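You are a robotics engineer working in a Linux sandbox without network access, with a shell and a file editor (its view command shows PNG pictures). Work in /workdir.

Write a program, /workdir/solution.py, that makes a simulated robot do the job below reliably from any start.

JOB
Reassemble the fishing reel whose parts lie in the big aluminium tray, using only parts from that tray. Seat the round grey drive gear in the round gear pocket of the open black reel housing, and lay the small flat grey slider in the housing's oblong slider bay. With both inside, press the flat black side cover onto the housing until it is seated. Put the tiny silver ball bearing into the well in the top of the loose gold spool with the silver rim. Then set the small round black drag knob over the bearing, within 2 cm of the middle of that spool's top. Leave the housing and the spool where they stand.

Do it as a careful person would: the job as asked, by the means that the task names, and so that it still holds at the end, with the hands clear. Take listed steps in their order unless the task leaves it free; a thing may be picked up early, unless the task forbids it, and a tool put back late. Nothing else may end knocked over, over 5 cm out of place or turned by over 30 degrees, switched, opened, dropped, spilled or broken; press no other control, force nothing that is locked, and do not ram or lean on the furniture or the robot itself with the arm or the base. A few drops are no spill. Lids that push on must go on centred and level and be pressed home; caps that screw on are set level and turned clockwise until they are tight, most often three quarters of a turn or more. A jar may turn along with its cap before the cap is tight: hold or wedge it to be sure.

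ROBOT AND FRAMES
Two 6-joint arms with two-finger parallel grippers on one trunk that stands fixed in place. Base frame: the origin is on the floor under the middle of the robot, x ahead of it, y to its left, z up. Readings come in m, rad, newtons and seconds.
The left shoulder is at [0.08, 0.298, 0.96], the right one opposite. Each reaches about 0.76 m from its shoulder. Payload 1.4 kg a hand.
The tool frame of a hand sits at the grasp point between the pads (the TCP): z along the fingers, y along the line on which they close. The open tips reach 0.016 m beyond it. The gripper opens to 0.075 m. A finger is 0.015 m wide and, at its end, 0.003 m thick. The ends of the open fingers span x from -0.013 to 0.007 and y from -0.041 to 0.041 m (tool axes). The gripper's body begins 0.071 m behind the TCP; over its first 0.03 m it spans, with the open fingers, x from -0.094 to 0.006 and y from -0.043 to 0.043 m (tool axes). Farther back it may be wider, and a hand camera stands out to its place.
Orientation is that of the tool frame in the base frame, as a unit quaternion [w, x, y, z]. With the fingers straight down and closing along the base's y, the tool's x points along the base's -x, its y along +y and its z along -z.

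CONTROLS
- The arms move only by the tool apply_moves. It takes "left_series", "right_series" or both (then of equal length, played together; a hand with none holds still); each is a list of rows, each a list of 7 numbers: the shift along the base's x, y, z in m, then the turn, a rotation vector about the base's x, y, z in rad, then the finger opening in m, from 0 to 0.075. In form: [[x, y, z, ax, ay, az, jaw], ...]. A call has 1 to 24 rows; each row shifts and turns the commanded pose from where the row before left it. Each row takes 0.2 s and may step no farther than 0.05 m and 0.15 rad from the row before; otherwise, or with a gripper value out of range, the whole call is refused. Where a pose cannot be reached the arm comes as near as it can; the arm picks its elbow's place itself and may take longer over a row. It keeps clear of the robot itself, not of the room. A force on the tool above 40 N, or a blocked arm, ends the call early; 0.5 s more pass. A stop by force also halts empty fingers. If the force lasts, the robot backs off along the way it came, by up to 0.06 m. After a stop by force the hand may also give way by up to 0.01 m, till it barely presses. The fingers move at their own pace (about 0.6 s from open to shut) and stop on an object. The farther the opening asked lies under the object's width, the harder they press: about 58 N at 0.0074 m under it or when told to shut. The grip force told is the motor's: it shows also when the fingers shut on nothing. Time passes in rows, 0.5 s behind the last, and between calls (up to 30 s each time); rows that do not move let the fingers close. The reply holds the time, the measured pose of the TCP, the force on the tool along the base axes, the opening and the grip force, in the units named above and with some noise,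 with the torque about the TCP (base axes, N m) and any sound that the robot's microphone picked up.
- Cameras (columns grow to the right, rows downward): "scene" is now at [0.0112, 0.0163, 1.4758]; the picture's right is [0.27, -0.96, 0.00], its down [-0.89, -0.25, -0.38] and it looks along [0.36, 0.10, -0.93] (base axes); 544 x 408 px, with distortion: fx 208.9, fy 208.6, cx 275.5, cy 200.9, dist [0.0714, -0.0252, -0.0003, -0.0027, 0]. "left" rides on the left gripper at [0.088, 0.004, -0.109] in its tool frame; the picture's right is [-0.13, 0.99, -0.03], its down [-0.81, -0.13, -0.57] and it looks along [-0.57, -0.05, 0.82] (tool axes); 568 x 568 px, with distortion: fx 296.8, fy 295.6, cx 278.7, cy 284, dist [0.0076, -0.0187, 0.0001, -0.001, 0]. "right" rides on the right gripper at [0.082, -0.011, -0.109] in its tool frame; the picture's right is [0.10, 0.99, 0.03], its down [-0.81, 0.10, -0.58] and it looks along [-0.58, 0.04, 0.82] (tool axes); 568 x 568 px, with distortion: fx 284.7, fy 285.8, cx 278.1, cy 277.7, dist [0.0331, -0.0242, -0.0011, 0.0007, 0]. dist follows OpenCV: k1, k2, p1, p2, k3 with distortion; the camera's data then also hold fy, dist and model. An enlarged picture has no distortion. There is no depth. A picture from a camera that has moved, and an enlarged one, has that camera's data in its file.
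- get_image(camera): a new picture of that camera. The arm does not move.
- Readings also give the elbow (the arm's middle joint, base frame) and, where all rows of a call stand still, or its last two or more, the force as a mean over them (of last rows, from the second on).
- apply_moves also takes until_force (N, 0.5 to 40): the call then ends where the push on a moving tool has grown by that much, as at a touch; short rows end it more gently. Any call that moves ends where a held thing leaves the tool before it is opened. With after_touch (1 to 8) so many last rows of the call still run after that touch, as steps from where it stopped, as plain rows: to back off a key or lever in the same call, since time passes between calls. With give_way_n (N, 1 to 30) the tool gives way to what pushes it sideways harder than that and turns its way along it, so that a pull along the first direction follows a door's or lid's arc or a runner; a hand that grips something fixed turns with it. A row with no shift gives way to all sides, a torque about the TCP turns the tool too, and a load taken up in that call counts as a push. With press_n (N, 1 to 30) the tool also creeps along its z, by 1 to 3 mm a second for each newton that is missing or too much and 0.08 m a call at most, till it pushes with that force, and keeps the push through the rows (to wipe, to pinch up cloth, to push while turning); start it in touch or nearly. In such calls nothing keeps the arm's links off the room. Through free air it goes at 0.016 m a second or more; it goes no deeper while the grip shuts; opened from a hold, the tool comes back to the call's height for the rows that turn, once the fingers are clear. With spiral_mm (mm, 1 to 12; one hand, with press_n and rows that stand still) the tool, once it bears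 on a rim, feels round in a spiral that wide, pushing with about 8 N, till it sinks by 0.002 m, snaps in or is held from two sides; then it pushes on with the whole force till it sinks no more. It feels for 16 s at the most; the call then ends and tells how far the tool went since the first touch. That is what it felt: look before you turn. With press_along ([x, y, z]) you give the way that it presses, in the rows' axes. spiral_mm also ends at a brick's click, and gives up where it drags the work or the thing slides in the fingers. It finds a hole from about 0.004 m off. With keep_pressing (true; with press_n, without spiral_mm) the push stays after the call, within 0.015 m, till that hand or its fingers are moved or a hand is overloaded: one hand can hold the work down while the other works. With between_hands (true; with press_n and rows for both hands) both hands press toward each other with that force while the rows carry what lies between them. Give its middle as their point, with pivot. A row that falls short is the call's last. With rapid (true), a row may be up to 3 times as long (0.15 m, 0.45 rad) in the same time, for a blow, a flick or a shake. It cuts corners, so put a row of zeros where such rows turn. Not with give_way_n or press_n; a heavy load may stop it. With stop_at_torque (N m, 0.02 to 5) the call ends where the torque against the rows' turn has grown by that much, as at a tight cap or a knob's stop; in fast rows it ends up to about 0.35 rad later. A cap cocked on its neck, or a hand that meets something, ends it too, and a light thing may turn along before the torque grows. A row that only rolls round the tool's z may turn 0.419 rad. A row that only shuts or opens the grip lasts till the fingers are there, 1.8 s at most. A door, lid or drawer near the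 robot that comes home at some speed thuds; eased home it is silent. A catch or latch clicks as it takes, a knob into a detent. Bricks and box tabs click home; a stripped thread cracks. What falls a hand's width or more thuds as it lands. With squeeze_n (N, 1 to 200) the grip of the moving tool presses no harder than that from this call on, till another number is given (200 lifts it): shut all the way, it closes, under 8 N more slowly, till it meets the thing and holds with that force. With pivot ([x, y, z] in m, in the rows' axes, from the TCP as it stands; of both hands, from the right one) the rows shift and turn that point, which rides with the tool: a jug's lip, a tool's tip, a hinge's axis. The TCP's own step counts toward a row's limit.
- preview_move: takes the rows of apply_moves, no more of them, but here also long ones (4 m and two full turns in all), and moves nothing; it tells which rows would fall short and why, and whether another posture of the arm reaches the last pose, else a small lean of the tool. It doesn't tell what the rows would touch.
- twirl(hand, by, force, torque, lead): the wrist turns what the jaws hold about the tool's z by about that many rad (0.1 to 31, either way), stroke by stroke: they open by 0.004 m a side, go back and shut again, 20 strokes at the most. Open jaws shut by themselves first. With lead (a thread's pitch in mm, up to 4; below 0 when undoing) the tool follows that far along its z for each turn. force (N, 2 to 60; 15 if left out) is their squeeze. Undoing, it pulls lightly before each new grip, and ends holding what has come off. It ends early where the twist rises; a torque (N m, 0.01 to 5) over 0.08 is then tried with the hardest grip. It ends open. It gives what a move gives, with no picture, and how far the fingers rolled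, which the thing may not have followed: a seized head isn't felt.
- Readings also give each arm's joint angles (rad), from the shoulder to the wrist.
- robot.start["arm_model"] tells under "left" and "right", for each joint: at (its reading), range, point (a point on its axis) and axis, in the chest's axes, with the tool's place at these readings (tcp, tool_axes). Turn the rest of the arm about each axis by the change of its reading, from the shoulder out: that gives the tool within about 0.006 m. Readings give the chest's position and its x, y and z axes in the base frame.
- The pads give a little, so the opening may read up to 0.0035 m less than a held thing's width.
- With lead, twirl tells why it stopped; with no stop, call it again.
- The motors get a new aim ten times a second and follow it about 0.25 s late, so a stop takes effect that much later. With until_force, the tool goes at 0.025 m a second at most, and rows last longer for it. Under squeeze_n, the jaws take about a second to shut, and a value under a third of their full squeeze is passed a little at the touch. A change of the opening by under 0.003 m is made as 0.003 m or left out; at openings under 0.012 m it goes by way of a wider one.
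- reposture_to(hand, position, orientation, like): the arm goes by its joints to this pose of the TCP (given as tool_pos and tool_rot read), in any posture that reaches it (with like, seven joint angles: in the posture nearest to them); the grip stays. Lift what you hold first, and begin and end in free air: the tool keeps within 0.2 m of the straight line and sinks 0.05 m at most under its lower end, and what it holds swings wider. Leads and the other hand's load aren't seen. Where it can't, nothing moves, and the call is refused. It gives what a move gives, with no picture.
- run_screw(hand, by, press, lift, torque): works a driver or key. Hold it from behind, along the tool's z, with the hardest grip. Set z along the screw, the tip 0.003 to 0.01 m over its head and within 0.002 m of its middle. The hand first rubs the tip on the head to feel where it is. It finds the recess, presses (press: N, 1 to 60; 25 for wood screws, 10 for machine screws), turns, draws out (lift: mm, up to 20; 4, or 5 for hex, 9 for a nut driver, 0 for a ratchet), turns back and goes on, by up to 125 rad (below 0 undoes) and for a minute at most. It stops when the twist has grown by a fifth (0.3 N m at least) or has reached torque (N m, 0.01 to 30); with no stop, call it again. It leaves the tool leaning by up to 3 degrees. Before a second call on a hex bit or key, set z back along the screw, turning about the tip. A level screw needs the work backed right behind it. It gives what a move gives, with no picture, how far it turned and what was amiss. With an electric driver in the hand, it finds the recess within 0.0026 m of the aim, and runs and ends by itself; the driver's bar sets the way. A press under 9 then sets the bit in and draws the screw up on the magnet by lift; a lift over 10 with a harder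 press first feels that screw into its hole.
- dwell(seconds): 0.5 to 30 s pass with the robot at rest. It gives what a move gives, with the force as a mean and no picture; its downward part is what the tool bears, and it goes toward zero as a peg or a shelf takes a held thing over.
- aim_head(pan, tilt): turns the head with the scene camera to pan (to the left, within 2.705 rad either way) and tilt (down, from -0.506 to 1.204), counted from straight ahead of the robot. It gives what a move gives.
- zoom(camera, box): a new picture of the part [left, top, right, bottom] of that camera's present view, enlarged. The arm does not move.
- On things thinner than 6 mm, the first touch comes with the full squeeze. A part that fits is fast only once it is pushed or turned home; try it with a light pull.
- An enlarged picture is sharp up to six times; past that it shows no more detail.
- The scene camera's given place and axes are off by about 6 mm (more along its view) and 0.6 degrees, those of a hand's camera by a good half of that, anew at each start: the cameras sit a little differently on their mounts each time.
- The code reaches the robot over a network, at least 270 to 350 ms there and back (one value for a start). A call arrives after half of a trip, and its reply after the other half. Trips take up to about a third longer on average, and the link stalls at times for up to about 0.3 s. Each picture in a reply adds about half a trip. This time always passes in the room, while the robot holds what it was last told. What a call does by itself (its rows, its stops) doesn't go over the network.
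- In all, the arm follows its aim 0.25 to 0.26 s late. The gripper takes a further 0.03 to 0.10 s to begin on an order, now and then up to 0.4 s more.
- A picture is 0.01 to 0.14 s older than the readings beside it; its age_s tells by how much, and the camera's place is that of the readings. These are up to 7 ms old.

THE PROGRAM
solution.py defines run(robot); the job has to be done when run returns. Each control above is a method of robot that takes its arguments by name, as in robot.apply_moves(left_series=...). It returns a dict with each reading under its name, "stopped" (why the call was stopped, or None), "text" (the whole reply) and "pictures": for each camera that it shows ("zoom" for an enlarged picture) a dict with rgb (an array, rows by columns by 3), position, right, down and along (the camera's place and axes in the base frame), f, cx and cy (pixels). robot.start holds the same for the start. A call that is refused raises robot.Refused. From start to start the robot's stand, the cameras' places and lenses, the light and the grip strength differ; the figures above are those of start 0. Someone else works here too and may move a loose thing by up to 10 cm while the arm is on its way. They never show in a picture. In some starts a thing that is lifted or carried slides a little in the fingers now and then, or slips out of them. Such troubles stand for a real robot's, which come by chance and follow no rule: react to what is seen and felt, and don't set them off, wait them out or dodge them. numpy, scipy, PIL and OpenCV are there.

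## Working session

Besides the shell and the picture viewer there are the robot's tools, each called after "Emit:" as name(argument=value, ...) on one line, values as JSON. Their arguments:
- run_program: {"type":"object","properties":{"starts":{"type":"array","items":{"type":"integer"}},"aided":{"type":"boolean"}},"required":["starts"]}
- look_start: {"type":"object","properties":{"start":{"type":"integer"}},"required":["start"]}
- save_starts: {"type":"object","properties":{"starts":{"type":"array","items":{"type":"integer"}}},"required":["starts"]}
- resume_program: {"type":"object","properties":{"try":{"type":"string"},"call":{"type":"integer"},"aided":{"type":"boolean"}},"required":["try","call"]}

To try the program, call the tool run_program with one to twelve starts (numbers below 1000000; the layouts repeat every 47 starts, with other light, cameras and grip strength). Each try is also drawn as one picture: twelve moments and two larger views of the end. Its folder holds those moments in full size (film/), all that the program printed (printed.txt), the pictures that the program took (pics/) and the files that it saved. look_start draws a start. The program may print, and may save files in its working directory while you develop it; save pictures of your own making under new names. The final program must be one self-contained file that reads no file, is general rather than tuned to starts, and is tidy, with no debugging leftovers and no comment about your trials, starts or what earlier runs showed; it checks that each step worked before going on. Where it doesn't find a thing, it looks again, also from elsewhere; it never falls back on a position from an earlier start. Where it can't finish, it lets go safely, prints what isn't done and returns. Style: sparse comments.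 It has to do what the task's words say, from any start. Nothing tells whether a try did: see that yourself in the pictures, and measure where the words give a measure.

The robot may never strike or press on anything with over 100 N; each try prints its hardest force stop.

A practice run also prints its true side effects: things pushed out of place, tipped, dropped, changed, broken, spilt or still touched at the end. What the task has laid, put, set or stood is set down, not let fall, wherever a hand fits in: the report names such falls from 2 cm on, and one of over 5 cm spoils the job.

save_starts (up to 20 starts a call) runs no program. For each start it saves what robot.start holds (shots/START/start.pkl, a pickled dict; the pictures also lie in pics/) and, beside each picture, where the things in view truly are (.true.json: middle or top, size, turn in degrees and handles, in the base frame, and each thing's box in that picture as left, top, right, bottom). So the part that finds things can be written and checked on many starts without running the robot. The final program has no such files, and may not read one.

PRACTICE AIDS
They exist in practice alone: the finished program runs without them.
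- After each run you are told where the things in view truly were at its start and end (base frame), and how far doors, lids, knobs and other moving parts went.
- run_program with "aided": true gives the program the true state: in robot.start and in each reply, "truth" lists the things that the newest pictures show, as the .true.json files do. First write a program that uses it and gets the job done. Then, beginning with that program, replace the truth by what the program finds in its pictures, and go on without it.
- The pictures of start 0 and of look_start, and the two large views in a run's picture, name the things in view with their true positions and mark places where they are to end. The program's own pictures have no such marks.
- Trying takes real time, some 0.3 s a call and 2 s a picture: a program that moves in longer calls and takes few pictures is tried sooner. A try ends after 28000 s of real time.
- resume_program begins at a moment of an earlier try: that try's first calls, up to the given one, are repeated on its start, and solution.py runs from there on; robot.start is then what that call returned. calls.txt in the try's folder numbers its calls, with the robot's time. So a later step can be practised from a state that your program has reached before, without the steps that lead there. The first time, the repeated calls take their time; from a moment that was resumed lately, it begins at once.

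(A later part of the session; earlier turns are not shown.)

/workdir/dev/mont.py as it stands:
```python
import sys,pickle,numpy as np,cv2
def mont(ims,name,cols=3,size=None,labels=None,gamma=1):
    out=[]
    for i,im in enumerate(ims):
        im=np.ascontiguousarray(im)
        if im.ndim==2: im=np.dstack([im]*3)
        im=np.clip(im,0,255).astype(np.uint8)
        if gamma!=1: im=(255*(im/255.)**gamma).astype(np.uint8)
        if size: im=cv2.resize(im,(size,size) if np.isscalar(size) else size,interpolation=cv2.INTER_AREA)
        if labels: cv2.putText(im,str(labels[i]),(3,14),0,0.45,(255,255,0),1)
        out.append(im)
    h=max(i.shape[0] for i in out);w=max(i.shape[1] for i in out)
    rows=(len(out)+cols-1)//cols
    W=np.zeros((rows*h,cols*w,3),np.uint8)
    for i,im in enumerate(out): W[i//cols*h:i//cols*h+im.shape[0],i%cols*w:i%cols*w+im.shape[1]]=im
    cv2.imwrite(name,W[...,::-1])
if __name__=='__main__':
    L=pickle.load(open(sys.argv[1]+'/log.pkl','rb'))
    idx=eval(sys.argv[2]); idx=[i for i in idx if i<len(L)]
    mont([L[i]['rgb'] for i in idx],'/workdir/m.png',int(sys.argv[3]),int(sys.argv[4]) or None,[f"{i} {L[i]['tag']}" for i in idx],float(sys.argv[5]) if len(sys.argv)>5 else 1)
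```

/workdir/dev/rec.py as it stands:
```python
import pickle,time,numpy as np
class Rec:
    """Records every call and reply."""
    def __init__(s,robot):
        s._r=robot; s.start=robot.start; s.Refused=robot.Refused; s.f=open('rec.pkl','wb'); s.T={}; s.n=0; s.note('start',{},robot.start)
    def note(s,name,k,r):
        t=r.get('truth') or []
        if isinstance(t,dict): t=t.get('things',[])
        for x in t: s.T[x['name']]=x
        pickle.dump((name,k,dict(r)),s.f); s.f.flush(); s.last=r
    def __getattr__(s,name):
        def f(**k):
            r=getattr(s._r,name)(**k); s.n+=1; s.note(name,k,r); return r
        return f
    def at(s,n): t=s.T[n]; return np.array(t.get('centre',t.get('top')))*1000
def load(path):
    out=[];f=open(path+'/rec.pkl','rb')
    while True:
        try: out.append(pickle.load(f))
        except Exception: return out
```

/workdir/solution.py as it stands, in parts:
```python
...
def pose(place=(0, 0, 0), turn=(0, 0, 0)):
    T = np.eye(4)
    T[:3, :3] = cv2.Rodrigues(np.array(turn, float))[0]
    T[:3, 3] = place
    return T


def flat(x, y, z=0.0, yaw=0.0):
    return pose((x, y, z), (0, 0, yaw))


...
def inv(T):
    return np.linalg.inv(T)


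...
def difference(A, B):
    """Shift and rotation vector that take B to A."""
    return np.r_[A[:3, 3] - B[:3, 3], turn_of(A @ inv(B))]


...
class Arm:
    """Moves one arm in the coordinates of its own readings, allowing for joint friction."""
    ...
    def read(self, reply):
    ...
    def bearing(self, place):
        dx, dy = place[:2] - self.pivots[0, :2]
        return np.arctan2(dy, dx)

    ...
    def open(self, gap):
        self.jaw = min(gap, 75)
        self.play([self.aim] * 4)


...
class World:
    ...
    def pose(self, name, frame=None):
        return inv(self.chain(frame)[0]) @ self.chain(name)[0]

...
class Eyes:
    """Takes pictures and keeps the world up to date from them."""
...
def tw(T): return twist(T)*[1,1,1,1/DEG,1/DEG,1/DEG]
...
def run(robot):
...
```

```bash
cd /workdir && head -c 9000 runs/016*/log.txt
```

```text
[0] survey t=0
[7]    tray ok sc 0.96 sh 1.00 chi 2 d [  0.    0.  -17.7  -0.   -1.1  -0. ]
[8]    housing ok sc 0.73 sh 1.00 chi 0 d [ 0.   0.   0.1  0.3  0.4 -0. ]
[8]    cover NO sc 0.16 sh 0.42 chi -1 d [-0.   0.  -0.   0.3 -0.2  0. ]
[8]    cover NO sc 0.13 sh 0.58 chi -1 d [ 0.   0.  -0.   0.5 -0.   0. ]
[8]    cover NO sc 0.10 sh 0.48 chi -1 d [-0.   0.  -0.   0.1  0.3 -0. ]
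[8]    spool ok sc 0.65 sh 1.00 chi 1 d [ 0.   0.   0.1 -0.6 -0.9 -0. ]
[8]    knob ok sc 0.89 sh 1.00 chi 0 d [ 0.   0.   0.   0.1 -0.6  0. ]
[8]    gear ok sc 0.64 sh 1.00 chi 0 d [-0.   0.   0.   0.1 -0.2  0. ]
[8]    slider ok sc 0.58 sh 1.00 chi 0 d [ 0.   0.  -0.  -0.3 -0.1 -0. ]
[8]    bearing ok sc 0.70 sh 1.00 chi 0 d [ 0.   0.  -0.  -0.   0.1  0. ]
[8] gear [505. -13. 774.] y64.0 t0; housing [474. 145. 768.] y-111.0 tNone; slider [489.  99. 769.] y-97.0 t0; bearing [312.  66. 767.] y-108.0 t0; spool [310. 190. 781.] y-85.0 t0; knob [374. 118. 770.] y-159.0 t0
[8] plan gear t=14
[8]   plan 0.4 left 7.7 [ 16.  -34.8 -19.8]
[8] pick gear t=16
[8] bring left t=16
[11]    left ok sc 0.49 sh 0.35 chi 4 d [-5.7 -2.3 -1.6  0.2 -0.3 -0.5]
[12]    housing ok sc 0.80 sh 0.94 chi 6 d [10.3  9.4 24.3  2.  -2.4  4. ]
[12]    spool ok sc 0.80 sh 0.59 chi 8 d [ 1.2 -2.4 -0.2  1.3  0.6  0.5]
[12]    knob ok sc 0.85 sh 1.00 chi 2 d [ 0.4  0.4 -0.7  0.2 -0.5 -0.1]
[13]    glide [  98.3 -163.1  -14.9] err [0.2 0.9 0.6] F [-6.3  6.   0.2] gap 15.5
[14]    left NO sc 0.33 sh 0.39 chi -1 d [-0.1  0.1 -0.   0.2  0.3 -0.1]
[14]    gear ok sc 0.68 sh 1.00 chi 3 d [ 5.3  2.8  3.1 -1.1 -0.3  1.2]
[15]    glide [  5.3   1.7 -21.2] err [ 0.1 -0.5  1.5] F [ 4.1 -3.3 -0.2] gap 15.5
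[16]    left ok sc 0.47 sh 0.42 chi 1 d [-0.   0.1 -0.   0.2  0.3 -0. ]
[16]    gear ok sc 0.67 sh 1.00 chi 4 d [-2.   2.7 -0.5 -0.6  0.1  0.6]
[16] line_up left 1.5 t=33
[17]    glide [ -1.8   2.1 -15.3] err [-1.   0.2 -3.3] F [ 6.  -4.9  0.1] gap 15.5
[18]    glide [ 1.  -0.2  3.3] err [ 0.8 -0.7  2.8] F [-6.   3.9  0.4] gap 15.5
[19]    glide [-0.8  0.7 -2.8] err [-1.9  1.4 -3.9] F [-4.4  3.4 -0.7] gap 15.5
[20]    glide [ 1.9 -1.4  3.9] err [-0.5 -0.3  1.8] F [-3.4  1.9 -0.5] gap 15.5
[21]    left ok sc 0.47 sh 0.42 chi 0 d [-0.   0.   0.   0.1  0.3  0. ]
[21]    gear ok sc 0.67 sh 1.00 chi 6 d [-4.4 -0.  -1.4 -0.3  0.2  0.3]
[22]    glide [-3.1 -0.7 -3.3] err [-0.3 -0.2  0.7] F [ 5.3 -4.4 -0.6] gap 15.5
[23]    left ok sc 0.56 sh 0.42 chi 0 d [-0.   0.   0.   0.   0.2 -0. ]
[23]    gear ok sc 0.68 sh 1.00 chi 4 d [-2.7 -1.4 -0.1 -0.5  0.   0.3]
[24]    glide [-1.3 -1.3 -0.5] err [0.6 0.9 0.1] F [ 3.3 -2.8 -0.6] gap 15.5
[25]    glide [-0.6 -0.9 -0.1] err [-0.3  0.8 -0.4] F [ 3.2 -1.8 -0.8] gap 15.5
[26]    left ok sc 0.56 sh 0.42 chi 0 d [-0.   0.   0.1  0.   0.1  0. ]
[26]    gear ok sc 0.69 sh 1.00 chi 3 d [-2.9 -0.2 -0.5 -0.3  0.1 -0.1]
[27]    glide [ -0.7  -1.2 -12.4] err [ 0.3 -1.6  2.1] F [ 4.9 -2.9  1.7] gap 15.5
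[28]    left ok sc 0.67 sh 0.42 chi 0 d [-0.1  0.   0.1  0.1  0.  -0.1]
[28]    gear ok sc 0.69 sh 0.91 chi 3 d [-2.8  0.4 -1.3 -0.1  0.3 -0.9]
[30]    glide [-1.   0.7 28.1] err [ 1.1  0.7 -1.5] F [ 0.3  0.  -2.7] gap 6.7
[31]    left ok sc 0.50 sh 0.36 chi 1 d [ 0.1  0.  -0.   0.1  0.1  0.2]
[31]    gear ok sc 0.71 sh 0.82 chi 0 d [-0.   0.1  0.2  0.2 -0.2 -0.4]
[31] place gear housing t=76
[32]    glide [-28.2 161.2  -2.7] err [ 0.8 -0.   1.3] F [ 8.4 -3.  -2.4] gap 6.7
[33]    left ok sc 0.63 sh 0.36 chi 0 d [ 0.  -0.   0.   0.1 -0.1  0.2]
[33]    knob ok sc 0.85 sh 0.99 chi 1 d [ 1.5  0.6  1.2 -0.4  0.1 -1.1]
[33]    slider ok sc 0.58 sh 0.83 chi 1 d [-0.2 -0.2  0.3  0.6 -0.3 -1.1]
[33]    housing ok sc 0.85 sh 0.90 chi 1 d [ 0.4 -0.7  0.2  0.1 -0.2 -0. ]
[33]    gear ok sc 0.49 sh 0.85 chi 1 d [-0.7  0.5  0.3 -0.4 -0.3 -0.3]
[33] line_up left 0.8 t=81
[34]    glide [ 0.4  0.3 -5.9] err [-0.2 -0.6  2.9] F [-1.2  1.   1.4] gap 6.7
[35]    glide [ 0.2  0.6 -2.9] err [0.4 1.1 2.2] F [-2.  -0.7  2.2] gap 6.7
[36]    glide [-0.4 -1.1 -2.2] err [-0.6 -0.9  2.2] F [-2.1  1.   1.2] gap 6.7
[37]    glide [ 0.6  0.9 -2.2] err [-0.   1.   1.8] F [-3.5  0.9  0.7] gap 6.7
[38]    glide [ 0.  -1.  -1.8] err [-0.5 -0.3  1.5] F [-2.4  1.1  0. ] gap 6.7
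[39]    left ok sc 0.72 sh 0.36 chi 0 d [ 0.   0.   0.   0.1 -0.1  0.2]
[39]    knob ok sc 0.85 sh 0.43 chi 2 d [-1.2 -0.2 -0.2  0.   0.4 -0.3]
[39]    slider ok sc 0.60 sh 0.82 chi 1 d [ 0.5 -0.3 -0.2  0.3 -0.2 -0.3]
[39]    housing ok sc 0.89 sh 0.95 chi 0 d [ 0.3  0.1 -0.2  0.2 -0.1 -0. ]
[39]    gear ok sc 0.56 sh 0.87 chi 1 d [-0.5  0.4  0.6 -0.5 -0.3 -0.4]
[40]    glide [-0.3 -1.4 -2.9] err [-0.4  0.7  0.3] F [-3.6  1.4  0.4] gap 6.7
[41]    glide [ 0.4 -0.7 -0.3] err [0.9 0.2 1.3] F [-1.8  1.2  0.9] gap 6.7
[42]    glide [-0.9 -0.2 -1.3] err [0.9 0.2 1.3] F [-1.5  0.8 -0.3] gap 6.7
[43]    glide [-0.9 -0.2 -1.3] err [0.9 0.1 1.4] F [0.4 1.8 0.3] gap 6.7
[44]    glide [-0.9 -0.1 -1.4] err [0.9 0.4 1.3] F [ 1.7 -0.9  0.1] gap 6.7
[45]    glide [-0.9 -0.4 -1.3] err [0.8 0.1 1.3] F [-0.1 -0.5  1.1] gap 6.7
[46]    glide [-0.8 -0.1 -1.3] err [1.  0.7 1.3] F [-1.2  1.   1.3] gap 6.7
[47]    glide [-1.  -0.7 -1.3] err [0.9 0.4 1.3] F [-1.7  1.5  0.5] gap 6.7
[48]    left ok sc 0.73 sh 0.36 chi 0 d [ 0.   0.  -0.   0.1 -0.1  0.2]
[48]    knob ok sc 0.79 sh 0.48 chi 0 d [-0.7 -0.1 -0.2 -0.   0.3 -0.2]
[48]    slider ok sc 0.59 sh 0.82 chi 0 d [ 0.1 -0.   0.1  0.3 -0.2 -0.2]
[48]    housing ok sc 0.86 sh 0.95 chi 0 d [-0.   0.   0.   0.1 -0.  -0. ]
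[48]    gear ok sc 0.56 sh 0.86 chi 0 d [-0.2  0.1  0.3 -0.  -0.1 -0.1]
[49]    glide [-1.3 -0.8 -1.6] err [0.9 0.5 1.3] F [-0.6  0.5  1.3] gap 6.7
[50]    glide [-0.9 -0.5 -1.3] err [0.4 0.7 1.2] F [-2.5  1.1 -0.3] gap 6.7
[51]    glide [-0.4 -0.7 -1.2] err [0.2 0.5 1.3] F [-2.3  0.6  1.6] gap 6.7
[52]    left ok sc 0.72 sh 0.36 chi 0 d [ 0.   0.  -0.   0.1 -0.1  0.2]
[52]    knob ok sc 0.79 sh 0.48 chi 1 d [-0.4 -0.2 -0.  -0.   0.3 -0.1]
[52]    slider ok sc 0.57 sh 0.81 chi 0 d [ 0.2 -0.1  0.   0.2 -0.2 -0.1]
[52]    housing ok sc 0.86 sh 0.95 chi 0 d [ 0.1  0.1 -0.1  0.1 -0.1 -0. ]
[52]    gear ok sc 0.54 sh 0.86 chi 0 d [-0.2  0.2  0.3 -0.6 -0.2  0. ]
[53]    glide [-0.5 -1.3 -1.7] err [-0.5  1.5 -0. ] F [-3.7  1.7  0.4] gap 6.7
[54]    glide [ 0.5 -1.5  0. ] err [-1.1  1.  -0.4] F [-5.1  0.8 -0.8] gap 6.7
[55]    glide [ 1.1 -1.   0.4] err [-0.8  0.9  0.1] F [-3.5  0.7 -0.5] gap 6.7
[56]    glide [ 0.8 -0.9 -0.1] err [-0.   0.3  1. ] F [-2.   0.7  1. ] gap 6.7
[57]    left ok sc 0.72 sh 0.36 chi 0 d [ 0.   0.   0.   0.1 -0.1  0.2]
[57]    knob ok sc 0.79 sh 0.50 chi 0 d [-0.2 -0.3 -0.2 -0.   0.2 -0. ]
[57]    slider ok sc 0.60 sh 0.82 chi 0 d [ 0.  -0.   0.   0.2 -0.2 -0.1]
[57]    housing ok sc 0.86 sh 0.95 chi 0 d [-0.  0.  0.  0. -0.  0.]
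[57]    gear ok sc 0.57 sh 0.87 chi 0 d [-0.1  0.1  0.1 -0.2 -0.   0.2]
[57] line_up left 0.6 t=120
[58]    glide [  0.2  -0.9 -13.9] err [0.1 0.5 0.1] F [-3.2  1.3  1.3] gap 6.7
[59]    glide [-0.1 -0.5 -0.1] err [1.4 0.  0.9] F [ 4.  -1.4  0.3] gap 6.7
[60]    glide [-1.4 -0.  -0.9] err [1.3 0.2 0.6] F [ 2.1 -0.5  1. ] gap 6.7
[61]    glide [-1.3 -0.2 -0.6] err [ 1.2 -0.   0.7] F [ 2.5 -0.6 -0.2] gap 6.7
[62]    glide [-1.2  0.  -0.7] err [1.5 0.9 0.4] F [-0.1  0.4 -0.5] gap 6.7
[63]    glide [-1.5 -0.9 -0.4] err [0.7 0.  0.5] F [ 0.2  0.6 -0.3] gap 6.7
[64]    glide [-0.7 -0.  -0.5] err [1.2 1.5 0.5] F [ 0.5 -0.2  0.3] gap 6.7
[65]    glide [-1.2 -1.5 -0.5] err [-0.5  0.6  0.5] F [-2.   1.6 -0.5] gap 6.7
[66]    left NO sc 0.39 sh 0.36 chi -1 d [ 0.   0.  -0.   0.  -0.1  0.2]
[66]    knob ok sc 0.81 sh 0.59 chi 0 d [-0.8  0.3  0.1  0.   0.2 -0.2]
[66]    slider ok sc 0.57 sh 0.78 chi 0 d [ 0.1  0.1  0.2  0.1 -0.1 -0.2]
[66]    housing ok sc 0.87 sh 0.94 chi 0 d [-0.  -0.   0.   0.2 -0.   0. ]
[67]    glide [  0.   -0.6 -10.6] err [1.7 0.2 9.5] F [ 2.5 -0.1  7. ] gap 6.7
[68]    left NO sc 0.43 sh 0.36 chi -1 d [ 0.   0.  -0.   0.1 -0.1  0.2]
[68]    knob ok sc 0.78 sh 0.61 chi 1 d [-0.1  0.6 -0.7  0.1  0.3 -0.1]
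[68]    slider ok sc 0.58 sh 0.77 chi 0 d [ 0.1 -0.  -0.2  0.1  0.  -0.1]
[68]    housing ok sc 0.86 sh 0.94 chi 0 d [ 0.1  0.1 -0.2  0.2 -0.1 -0. ]
[68]    gear ok sc 0.67 sh 0.66 chi 0 d [ 0.2 -0.   0.1  0.5 -0.2 -0.1]
[68] DOWN [ -0.5   2.3   9.7   0.7  -0.  126.2] gear [478. 143. 781.] y77.0 t2; housing [474. 145. 768.] y-111.0 tNone; slider [489.  99. 769.] y-97.0 t0; cover [322. 115. 770.] y-85.0 t0; bearing [312.  66. 767.] y-108.0 t0; spool [310. 190. 781.] y-85.0 t0; knob [374. 118. 770.] y-159.0 t0
[70]    left NO sc 0.40 sh 0.45 chi -1 d [ 0.   0.  -0.  -0.  -0.  -0.2]
[70]    knob ok sc 0.82 sh 0.62 chi 0 d [-0.   0.2  0.2 -0.1  0.1 -0. ]
[70]    slider ok sc 0.56 sh 0.75 chi 0 d [-0.2  0.1  0.2  0.1  0.1 -0. ]
[70]    housing ok sc 0.86 sh 0.92 chi 0 d [-0.1 -0.   0.1  0.2 -0.1  0. ]
[70]    gear ok sc 0.45 sh 0.59 chi 4 d [ 1.5 -0.7  2.1  0.9 -4.   0.8]
[70] OPEN [ -0.8   0.7   6.    4.6   0.  126.2]
[71]    glide [-1.3  0.5 39.5] err [-0.8  1.2 -1.7] F [-0.8 -0.1 -2.3] gap 11.8
[72]    left ok sc 0.60 sh 0.44 chi 0 d [-0.  -0.
```

```bash
cd /workdir && cat > dev/ov.py <<'EOF'
import sys,glob,cv2; sys.path.insert(0,'/workdir/dev')
from mont import mont
from rec import load
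d=sorted(glob.glob('/workdir/runs/'+sys.argv[1]+'*'))[-1]; ims=[];R=None; ns=sys.argv[2].split(',')
for n in ns:
    if n[0]=='r':
        R=R or load(d); ims.append(255*(list(R[int(n[1:])][2]['pictures'].values())[0]['rgb']/255.)**0.55)
    else: ims.append(cv2.imread(f'{d}/ov/{int(n):04d}.jpg')[...,::-1])
mont(ims,'/workdir/m.png',int(sys.argv[3]) if len(sys.argv)>3 else 3,int(sys.argv[4]) if len(sys.argv)>4 else None,ns)
EOF
grep -E "DOWN|OPEN|UP| plan" runs/016*/log.txt | cut -c1-200; python3 dev/ov.py 016 8,12,23,68,r70,r110
```

```text
[8] plan gear t=14
[8]   plan 0.4 left 7.7 [ 16.  -34.8 -19.8]
[68] DOWN [ -0.5   2.3   9.7   0.7  -0.  126.2] gear [478. 143. 781.] y77.0 t2; housing [474. 145. 768.] y-111.0 tNone; slider [489.  99. 769.] y-97.0 t0; cover [322. 115. 770.] y-85.0 t0; bearing [31
[70] OPEN [ -0.8   0.7   6.    4.6   0.  126.2]
[72] UP [ -1.    1.    6.2   6.3  -1.1 126.3] gear [476. 144. 779.] y77.0 t15; housing [474. 145. 768.] y-111.0 tNone; slider [489.  99. 769.] y-97.0 t0; cover [322. 115. 770.] y-85.0 t0; bearing [312
[72] plan slider t=253
[72]   plan 18.3 left 27 [  0.  -96.8  69.4]
[106] DOWN [ -19.     2.    18.3    0.5    1.3 -179.7] gear [476. 144. 779.] y77.0 t14; housing [474. 145. 768.] y-112.0 tNone; slider [482. 162. 786.] y69.0 t2; cover [322. 115. 770.] y-85.0 t0; bear
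[108] OPEN [ -16.1   -0.8   20.   -11.5   -3.8 -170.6]
[110] UP [ -16.1   -0.8   20.5  -11.9   -3.3 -169.9] gear [476. 144. 779.] y77.0 t14; housing [475. 144. 768.] y-112.0 tNone; slider [481. 163. 780.] y70.0 t14; cover [322. 115. 770.] y-85.0 t0; beari
```

View /workdir/m.png

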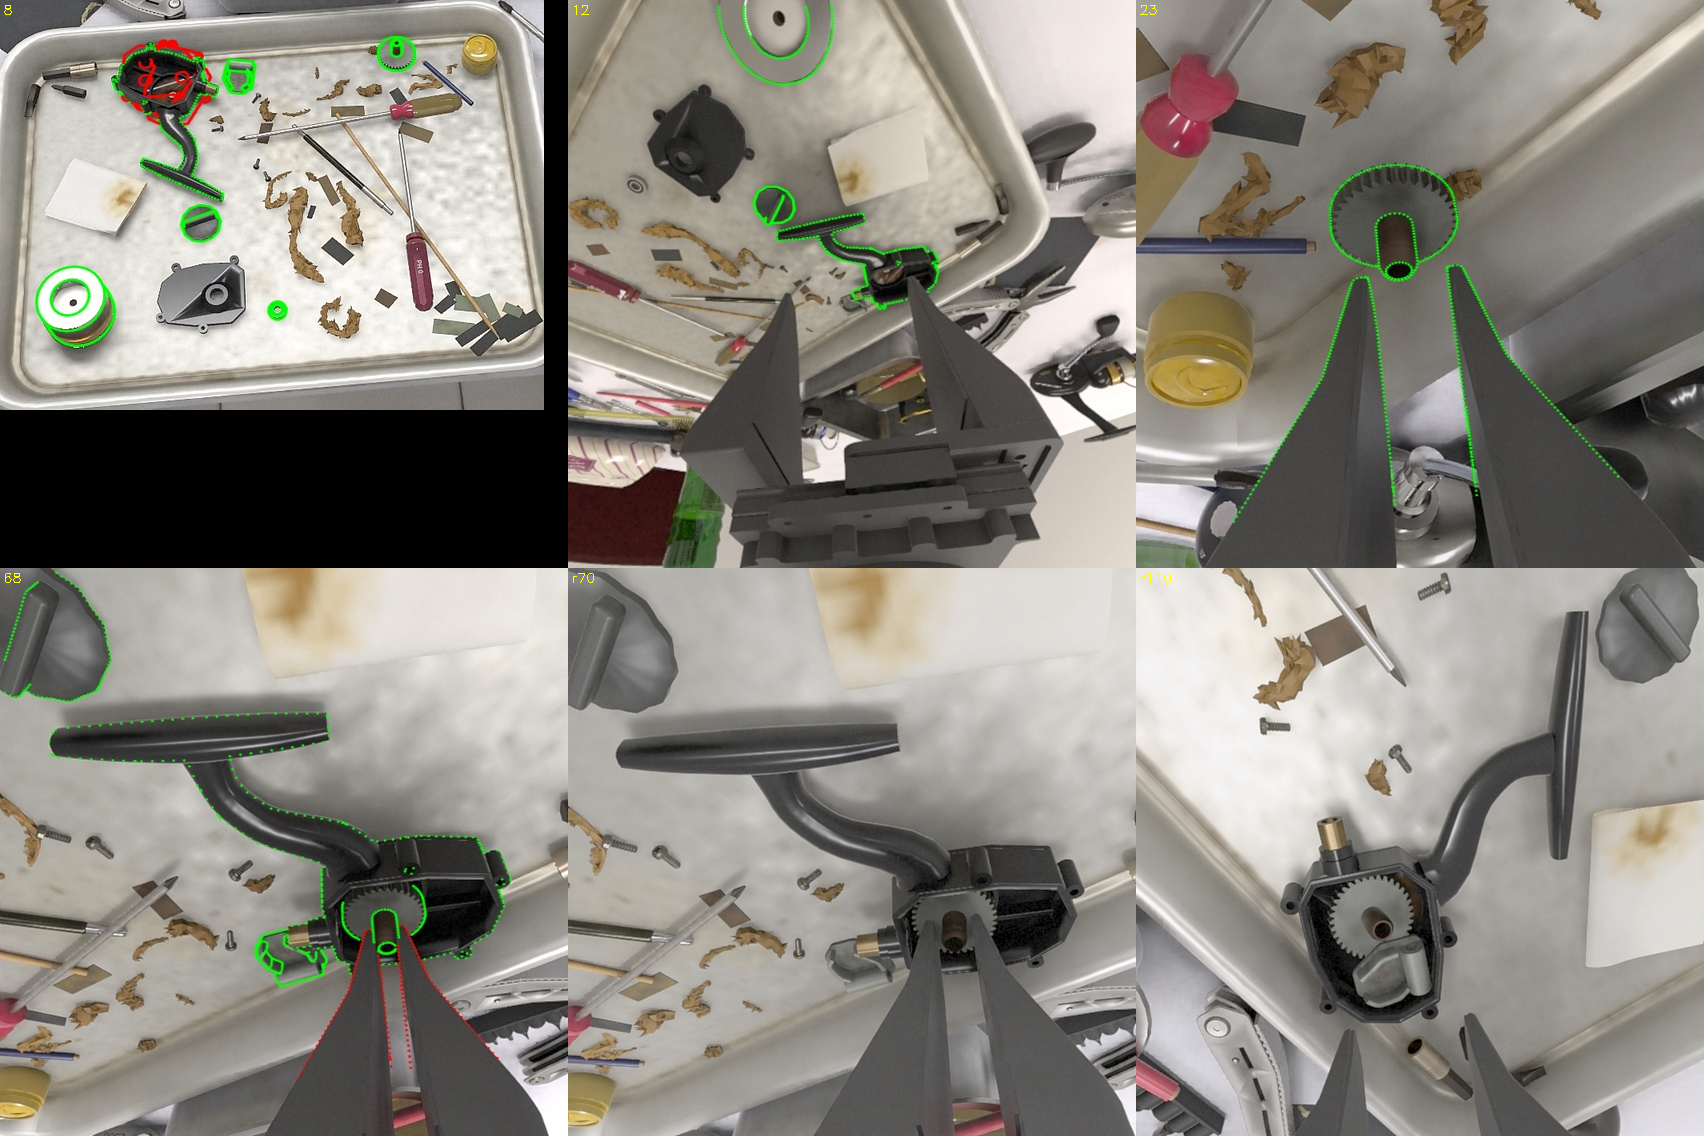

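```bash
cd /workdir && cat > dev/replay.py <<'EOF'
"""python3 dev/replay.py RUN : replays recorded replies through the present solution.py"""
import sys,glob,os,runpy; sys.path.insert(0,'/workdir/dev')
from rec import load
class End(BaseException): pass
class Fake:
    class Refused(Exception): pass
    def __init__(s,run,upto=10**9):
        s.R=load(sorted(glob.glob('/workdir/runs/'+run+'*'))[-1]); s.start=s.R[0][2]; s.i=0; s.upto=upto
    def __getattr__(s,name):
        def f(**k):
            pic=name in('zoom','get_image')
            if s.i+1>=min(len(s.R),s.upto): raise End
            if pic:
                s.i+=1
                while s.R[s.i][0] not in('zoom','get_image'): s.i+=1
                r=s.R[s.i][2]; p=list(r['pictures'].values())[0]; return {**r,'pictures':{'zoom':p,k['camera']:p}}
            if s.R[s.i+1][0] not in('zoom','get_image'): s.i+=1; s.move=s.R[s.i][2]
            return s.move
        return f
if __name__=='__main__':
    f=Fake(sys.argv[1],int(sys.argv[2]) if len(sys.argv)>2 else 10**9); os.makedirs('/workdir/runs/replay',exist_ok=True); os.chdir('/workdir/runs/replay')
    try: runpy.run_path('/workdir/solution.py')['run'](f)
    except End: pass
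EOF
cat > t1.py <<'EOF'
import sys,os; sys.path.insert(0,'/workdir/dev')
from replay import *
f=Fake('016',34); os.makedirs('runs/replay',exist_ok=True); os.chdir('runs/replay')
exec(open('/workdir/solution.py').read())
a2=Eyes.accept
def acc(self,name,p,m):
    r=a2(self,name,p,m); w=self.world
    if name=='gear' and p.camera=='left': print(f.i,tw(p.told@inv(p.pose)@m.pose),tw(w.pose('gear')),w.state[w.slots['left']]*1000,self.arms['left'].joints*1000)
    return r
Eyes.accept=acc
try: run(f)
except End: pass
EOF
python3 t1.py
```

```text
14 [512.8 -26.6 777.2  -3.6  -1.2   5.5] [501.2 -18.1 748.8  -0.4  -0.    0.5] [ 12.4  15.9  25.7 -21.    5.7 -73.    1.    0.2   0.2   0.4  -0.2   0.   -9.1  -5.8  -0.2] [ 620.3 1182.5  527.8 1121.5 1574.5   97.9]
16 [510.9 -24.5 776.7  -3.8  -1.    5.9] [499.7 -16.5 749.3  -0.5  -0.    0.8] [ 13.2  12.   28.  -19.5   6.8 -73.6   0.8   0.   -1.   -3.4  -0.   -0.   -9.8  -5.6   1.2] [ 612.  1171.6  629.1 1015.4 1571.    88.3]
21 [508.2 -25.7 775.5  -3.7  -0.8   5.9] [498.4 -15.5 750.6  -0.6  -0.    1. ] [ 11.2   8.1  26.8 -15.3   7.1 -75.4  -1.8  -0.6  -1.7  -3.9   1.3  -0.4 -10.3  -5.    1.5] [ 611.7 1165.6  692.7  964.7 1569.9   86.7]
23 [507.2 -27.3 776.   -3.9  -0.8   6.1] [497.5 -15.3 751.2  -0.6  -0.    1.2] [ 10.    6.6  26.2 -13.    7.7 -76.1  -3.2  -0.1  -0.8  -3.1   2.1  -0.6 -10.7  -4.8   1.4] [ 614.9 1160.9  710.4  956.5 1565.6   89. ]
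26 [505.9 -27.3 775.7  -3.9  -0.8   5.8] [496.7 -15.  751.8  -0.7  -0.1   1.2] [  9.    5.7  24.6 -10.8   8.  -77.1  -2.9  -0.1  -1.1  -3.1   2.1  -0.5 -11.   -4.4   1.5] [ 616.7 1146.5  741.6  935.6 1565.6   90.1]
28 [505.  -26.5 774.5  -3.8  -0.5   5. ] [496.1 -14.7 752.4  -0.7  -0.    1. ] [  8.1   4.1  22.6  -8.4   8.  -77.9  -2.   -0.9  -1.6  -2.8   1.6  -0.4 -11.3  -4.    1.9] [ 620.9 1151.1  772.9  892.7 1566.1   95.9]
31 [504.8 -25.9 801.7  -3.4  -0.7   5.3] [494.9 -14.9 778.6  -0.4  -0.    0.8] [  8.1   4.1  22.6  -8.2   7.9 -78.2  -0.3  -0.   -0.   -0.    0.2  -0.  -11.3  -4.    1.9] [ 618.5 1136.7  699.5  979.7 1567.1  100.3]
33 [477.7 136.8 800.4  -3.2  -1.7  20. ] [462.5 145.4 781.6  -0.3  -0.5  15.6] [ 10.2   6.7  22.6  -3.5   8.5 -74.4   0.4   0.4   0.1  -0.2  -0.2   0.5  -9.7  -3.7   2. ] [ 358.5  655.2 1590.1  571.3 1573.2   95.8]
```

```bash
cd /workdir && sed -i "s/print(f.i,tw(p.told.*/print(f.i,'post',tw(inv(w.view(name,p.frame)[0])@inv(p.pose)@m.pose),'info',np.linalg.eigvalsh(m.info[:3,:3]),'cam',w.state[w.slots['left camera']]*[1,1,1,1e3,1e3,1e3],np.sqrt(np.diag(w.cov))[w.slots['left']]*1e3)/" t1.py && python3 t1.py
```

```text
14 post [ 0.  -0.  -0.  -0.5 -0.   0.2] info [  3.3 410.8 589.4] cam [ 1.6 -5.6 -2.1  1.6 -1.   3.3] [10.4 21.4 19.6 17.5  9.2 13.1  2.4  2.   2.5  3.8  2.9  3.   9.3 14.3 14.8]
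16 post [-0.1  0.1  0.1 -0.5 -0.2  0.2] info [  4.4 459.8 641.8] cam [ 1.5 -5.7 -2.   0.8 -0.2  3.9] [10.2 21.2 19.5 17.3  8.7 12.7  2.   1.7  2.3  3.3  2.8  3.   9.1 14.3 14.8]
21 post [-0.1  0.   0.1 -0.4 -0.2  0.2] info [  4.4 451.8 640.7] cam [ 1.4 -5.8 -2.   0.1  0.2  4. ] [10.1 21.1 19.5 17.1  8.5 12.7  2.   1.7  2.2  3.1  2.8  3.   9.1 14.2 14.8]
23 post [-0.1  0.   0.1 -0.4 -0.1  0.3] info [  4.5 485.7 629.2] cam [ 1.4 -5.9 -2.  -0.2  0.2  4.2] [10.1 21.  19.5 17.   8.3 12.6  2.   1.6  2.2  3.2  2.8  3.   9.1 14.2 14.8]
26 post [-0.1  0.   0.1 -0.3 -0.2  0. ] info [  4.5 493.7 632. ] cam [ 1.4 -5.9 -2.1 -0.5  0.4  4.2] [10.1 21.  19.4 16.9  8.2 12.6  1.9  1.5  2.2  3.1  2.8  3.   9.1 14.2 14.8]
28 post [-0.1  0.   0.  -0.3 -0.1 -0.6] info [  4.8 442.8 625. ] cam [ 1.4 -5.9 -2.1 -0.6  0.3  4.5] [10.1 21.  19.4 16.8  8.2 12.6  1.9  1.6  2.2  3.1  2.8  3.   9.1 14.2 14.7]
31 post [-0.   0.   0.   0.  -0.  -0.2] info [  5.2 433.9 561.3] cam [ 1.3 -6.  -2.1 -0.7  0.7  4.3] [10.2 21.  19.4 16.8  8.2 12.6  2.5  2.   2.5  4.   3.   3.   9.1 14.2 14.7]
33 post [-0.2  0.2  0.2 -0.  -0.  -0.2] info [  3.1 270.4 293.8] cam [ 1.3 -5.9 -2.  -0.6  1.   4.3] [10.6 20.5 17.9 16.3  6.8 10.5  2.3  1.9  2.4  3.6  2.8  2.9  8.5 14.2 14.7]
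```

```bash
cd /workdir && cat > t1.py <<'EOF'
import sys,os; sys.path.insert(0,'/workdir/dev')
from replay import *
f=Fake('016',69); os.makedirs('runs/replay',exist_ok=True); os.chdir('runs/replay')
exec(open('/workdir/solution.py').read())
a2=Eyes.accept; ref={}
def acc(self,name,p,m):
    r=a2(self,name,p,m); w=self.world; a=self.arms['left']
    if p.camera=='left' and (name=='gear' and f.i<30 or name=='housing' and f.i>30):
        ref.setdefault(name,(w.state.copy(),a.joints,None)); s=w.state; w.state=ref[name][0]; T=w.pose(p.frame)@inv(p.pose)@m.pose; T0=w.pose(name); w.state=s
        M=flat(0,0,0,a.bearing(T[:3,3]))[:3,:3]; d=difference(T0,T)
        print(f.i,name,'true-read (rad,lat,z)',d[:3]@M,d[3:]@M*1000,'q',(a.joints-ref[name][1])*1000)
    return r
Eyes.accept=acc
r0=Arm.read
def rd(self,reply):
    r0(self,reply)
    if self.side=='left' and f.i>13 and ref: print('       ',((self.joints-list(ref.values())[-1][1])*1000)[[0,4]],end='')
Arm.read=rd
try: run(f)
except End: pass
EOF
python3 t1.py | sed 's/  */ /g'
```

```text
14 gear true-read (rad,lat,z) [-0. 0. 0.] [ 6.4 5.2 -3.2] q [0. 0. 0. 0. 0. 0.]
 [-7.7 -3.3]16 gear true-read (rad,lat,z) [ 3.4 -0.5 0.6] [ 8.9 4.1 -10. ] q [ -8.3 -10.9 101.3 -106. -3.5 -9.5]
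 [-10.7 -8.7] [-9.5 -3.8] [-10.9 -7.3] [-8.9 -5.7]21 gear true-read (rad,lat,z) [5.5 2.5 1.8] [ 10.3 1. -10. ] q [ -8.6 -16.9 164.9 -156.8 -4.6 -11.1]
 [ -5.7 -10.7]23 gear true-read (rad,lat,z) [5.4 4.6 1.3] [ 13.6 2.9 -12.5] q [ -5.4 -21.6 182.6 -165. -9. -8.9]
 [-4.1 -8.7] [-3. -8.7]26 gear true-read (rad,lat,z) [6.5 5.3 1.5] [13.7 2.3 -7.8] q [ -3.6 -36. 213.8 -185.9 -8.9 -7.8]
 [ 0.9 -8.6]28 gear true-read (rad,lat,z) [7.7 5.3 2.6] [14.5 -1.7 5.9] q [ 0.6 -31.4 245.1 -228.7 -8.5 -2. ]
 [ 0.5 -8.3] [-1.3 -7.4] [-260.7 -1.2]33 housing true-read (rad,lat,z) [ 0. 0. -0.1] [2.4 1.7 0.5] q [0. 0. 0. 0. 0. 0.]
 [ 0.2 -0.4] [-3.8 -0.7] [ 1.3 -0.2] [-3.3 -0.9] [-0.2 -0.4]39 housing true-read (rad,lat,z) [0.6 1.5 0.8] [2.3 0.8 3. ] q [-0.8 11.2 -1.9 -3.9 -0.4 -0.3]
 [ 0.6 -1.9] [ 1.2 -0.3] [ 1.2 -0.3] [ 1.4 -0.3] [ 0.8 -0.2] [ 1.6 -0.4] [ 0.1 -0.6] [ 0.8 -0.2]48 housing true-read (rad,lat,z) [0.7 1.9 0.7] [3. 0.4 4.6] q [ 0.5 26.2 -22.8 12.7 0.2 0.1]
 [ 1.2 -0.3] [ 1.2 -0.3] [ 1.7 -0.5]52 housing true-read (rad,lat,z) [0.7 2.4 0.8] [4.4 0.3 5.7] q [ 1.1 26.6 -22.9 15.2 -0.7 0.2]
 [2.8 2.9] [3.7 1.1] [3.7 1. ] [4.3 1. ]57 housing true-read (rad,lat,z) [0.5 2.3 0.7] [3.5 0.7 5.2] q [ 3.7 33.2 -33.3 25.4 2.3 1.1]
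 [4.4 2.8] [4.5 4.5] [3.7 2.3] [6. 6.9] [3.5 5.4] [6.3 6.7] [2.9 6.4] [6. 6.9]66 housing true-read (rad,lat,z) [1.2 2.2 0.6] [3.6 2.2 5.2] q [ 5.6 60.7 -23.4 -6.3 6.3 3.2]
 [4.7 4.8]68 housing true-read (rad,lat,z) [1.3 1.7 1.5] [4.3 1.2 4.8] q [ 4.4 62.2 -20.1 -19.8 5.5 1.5]
```

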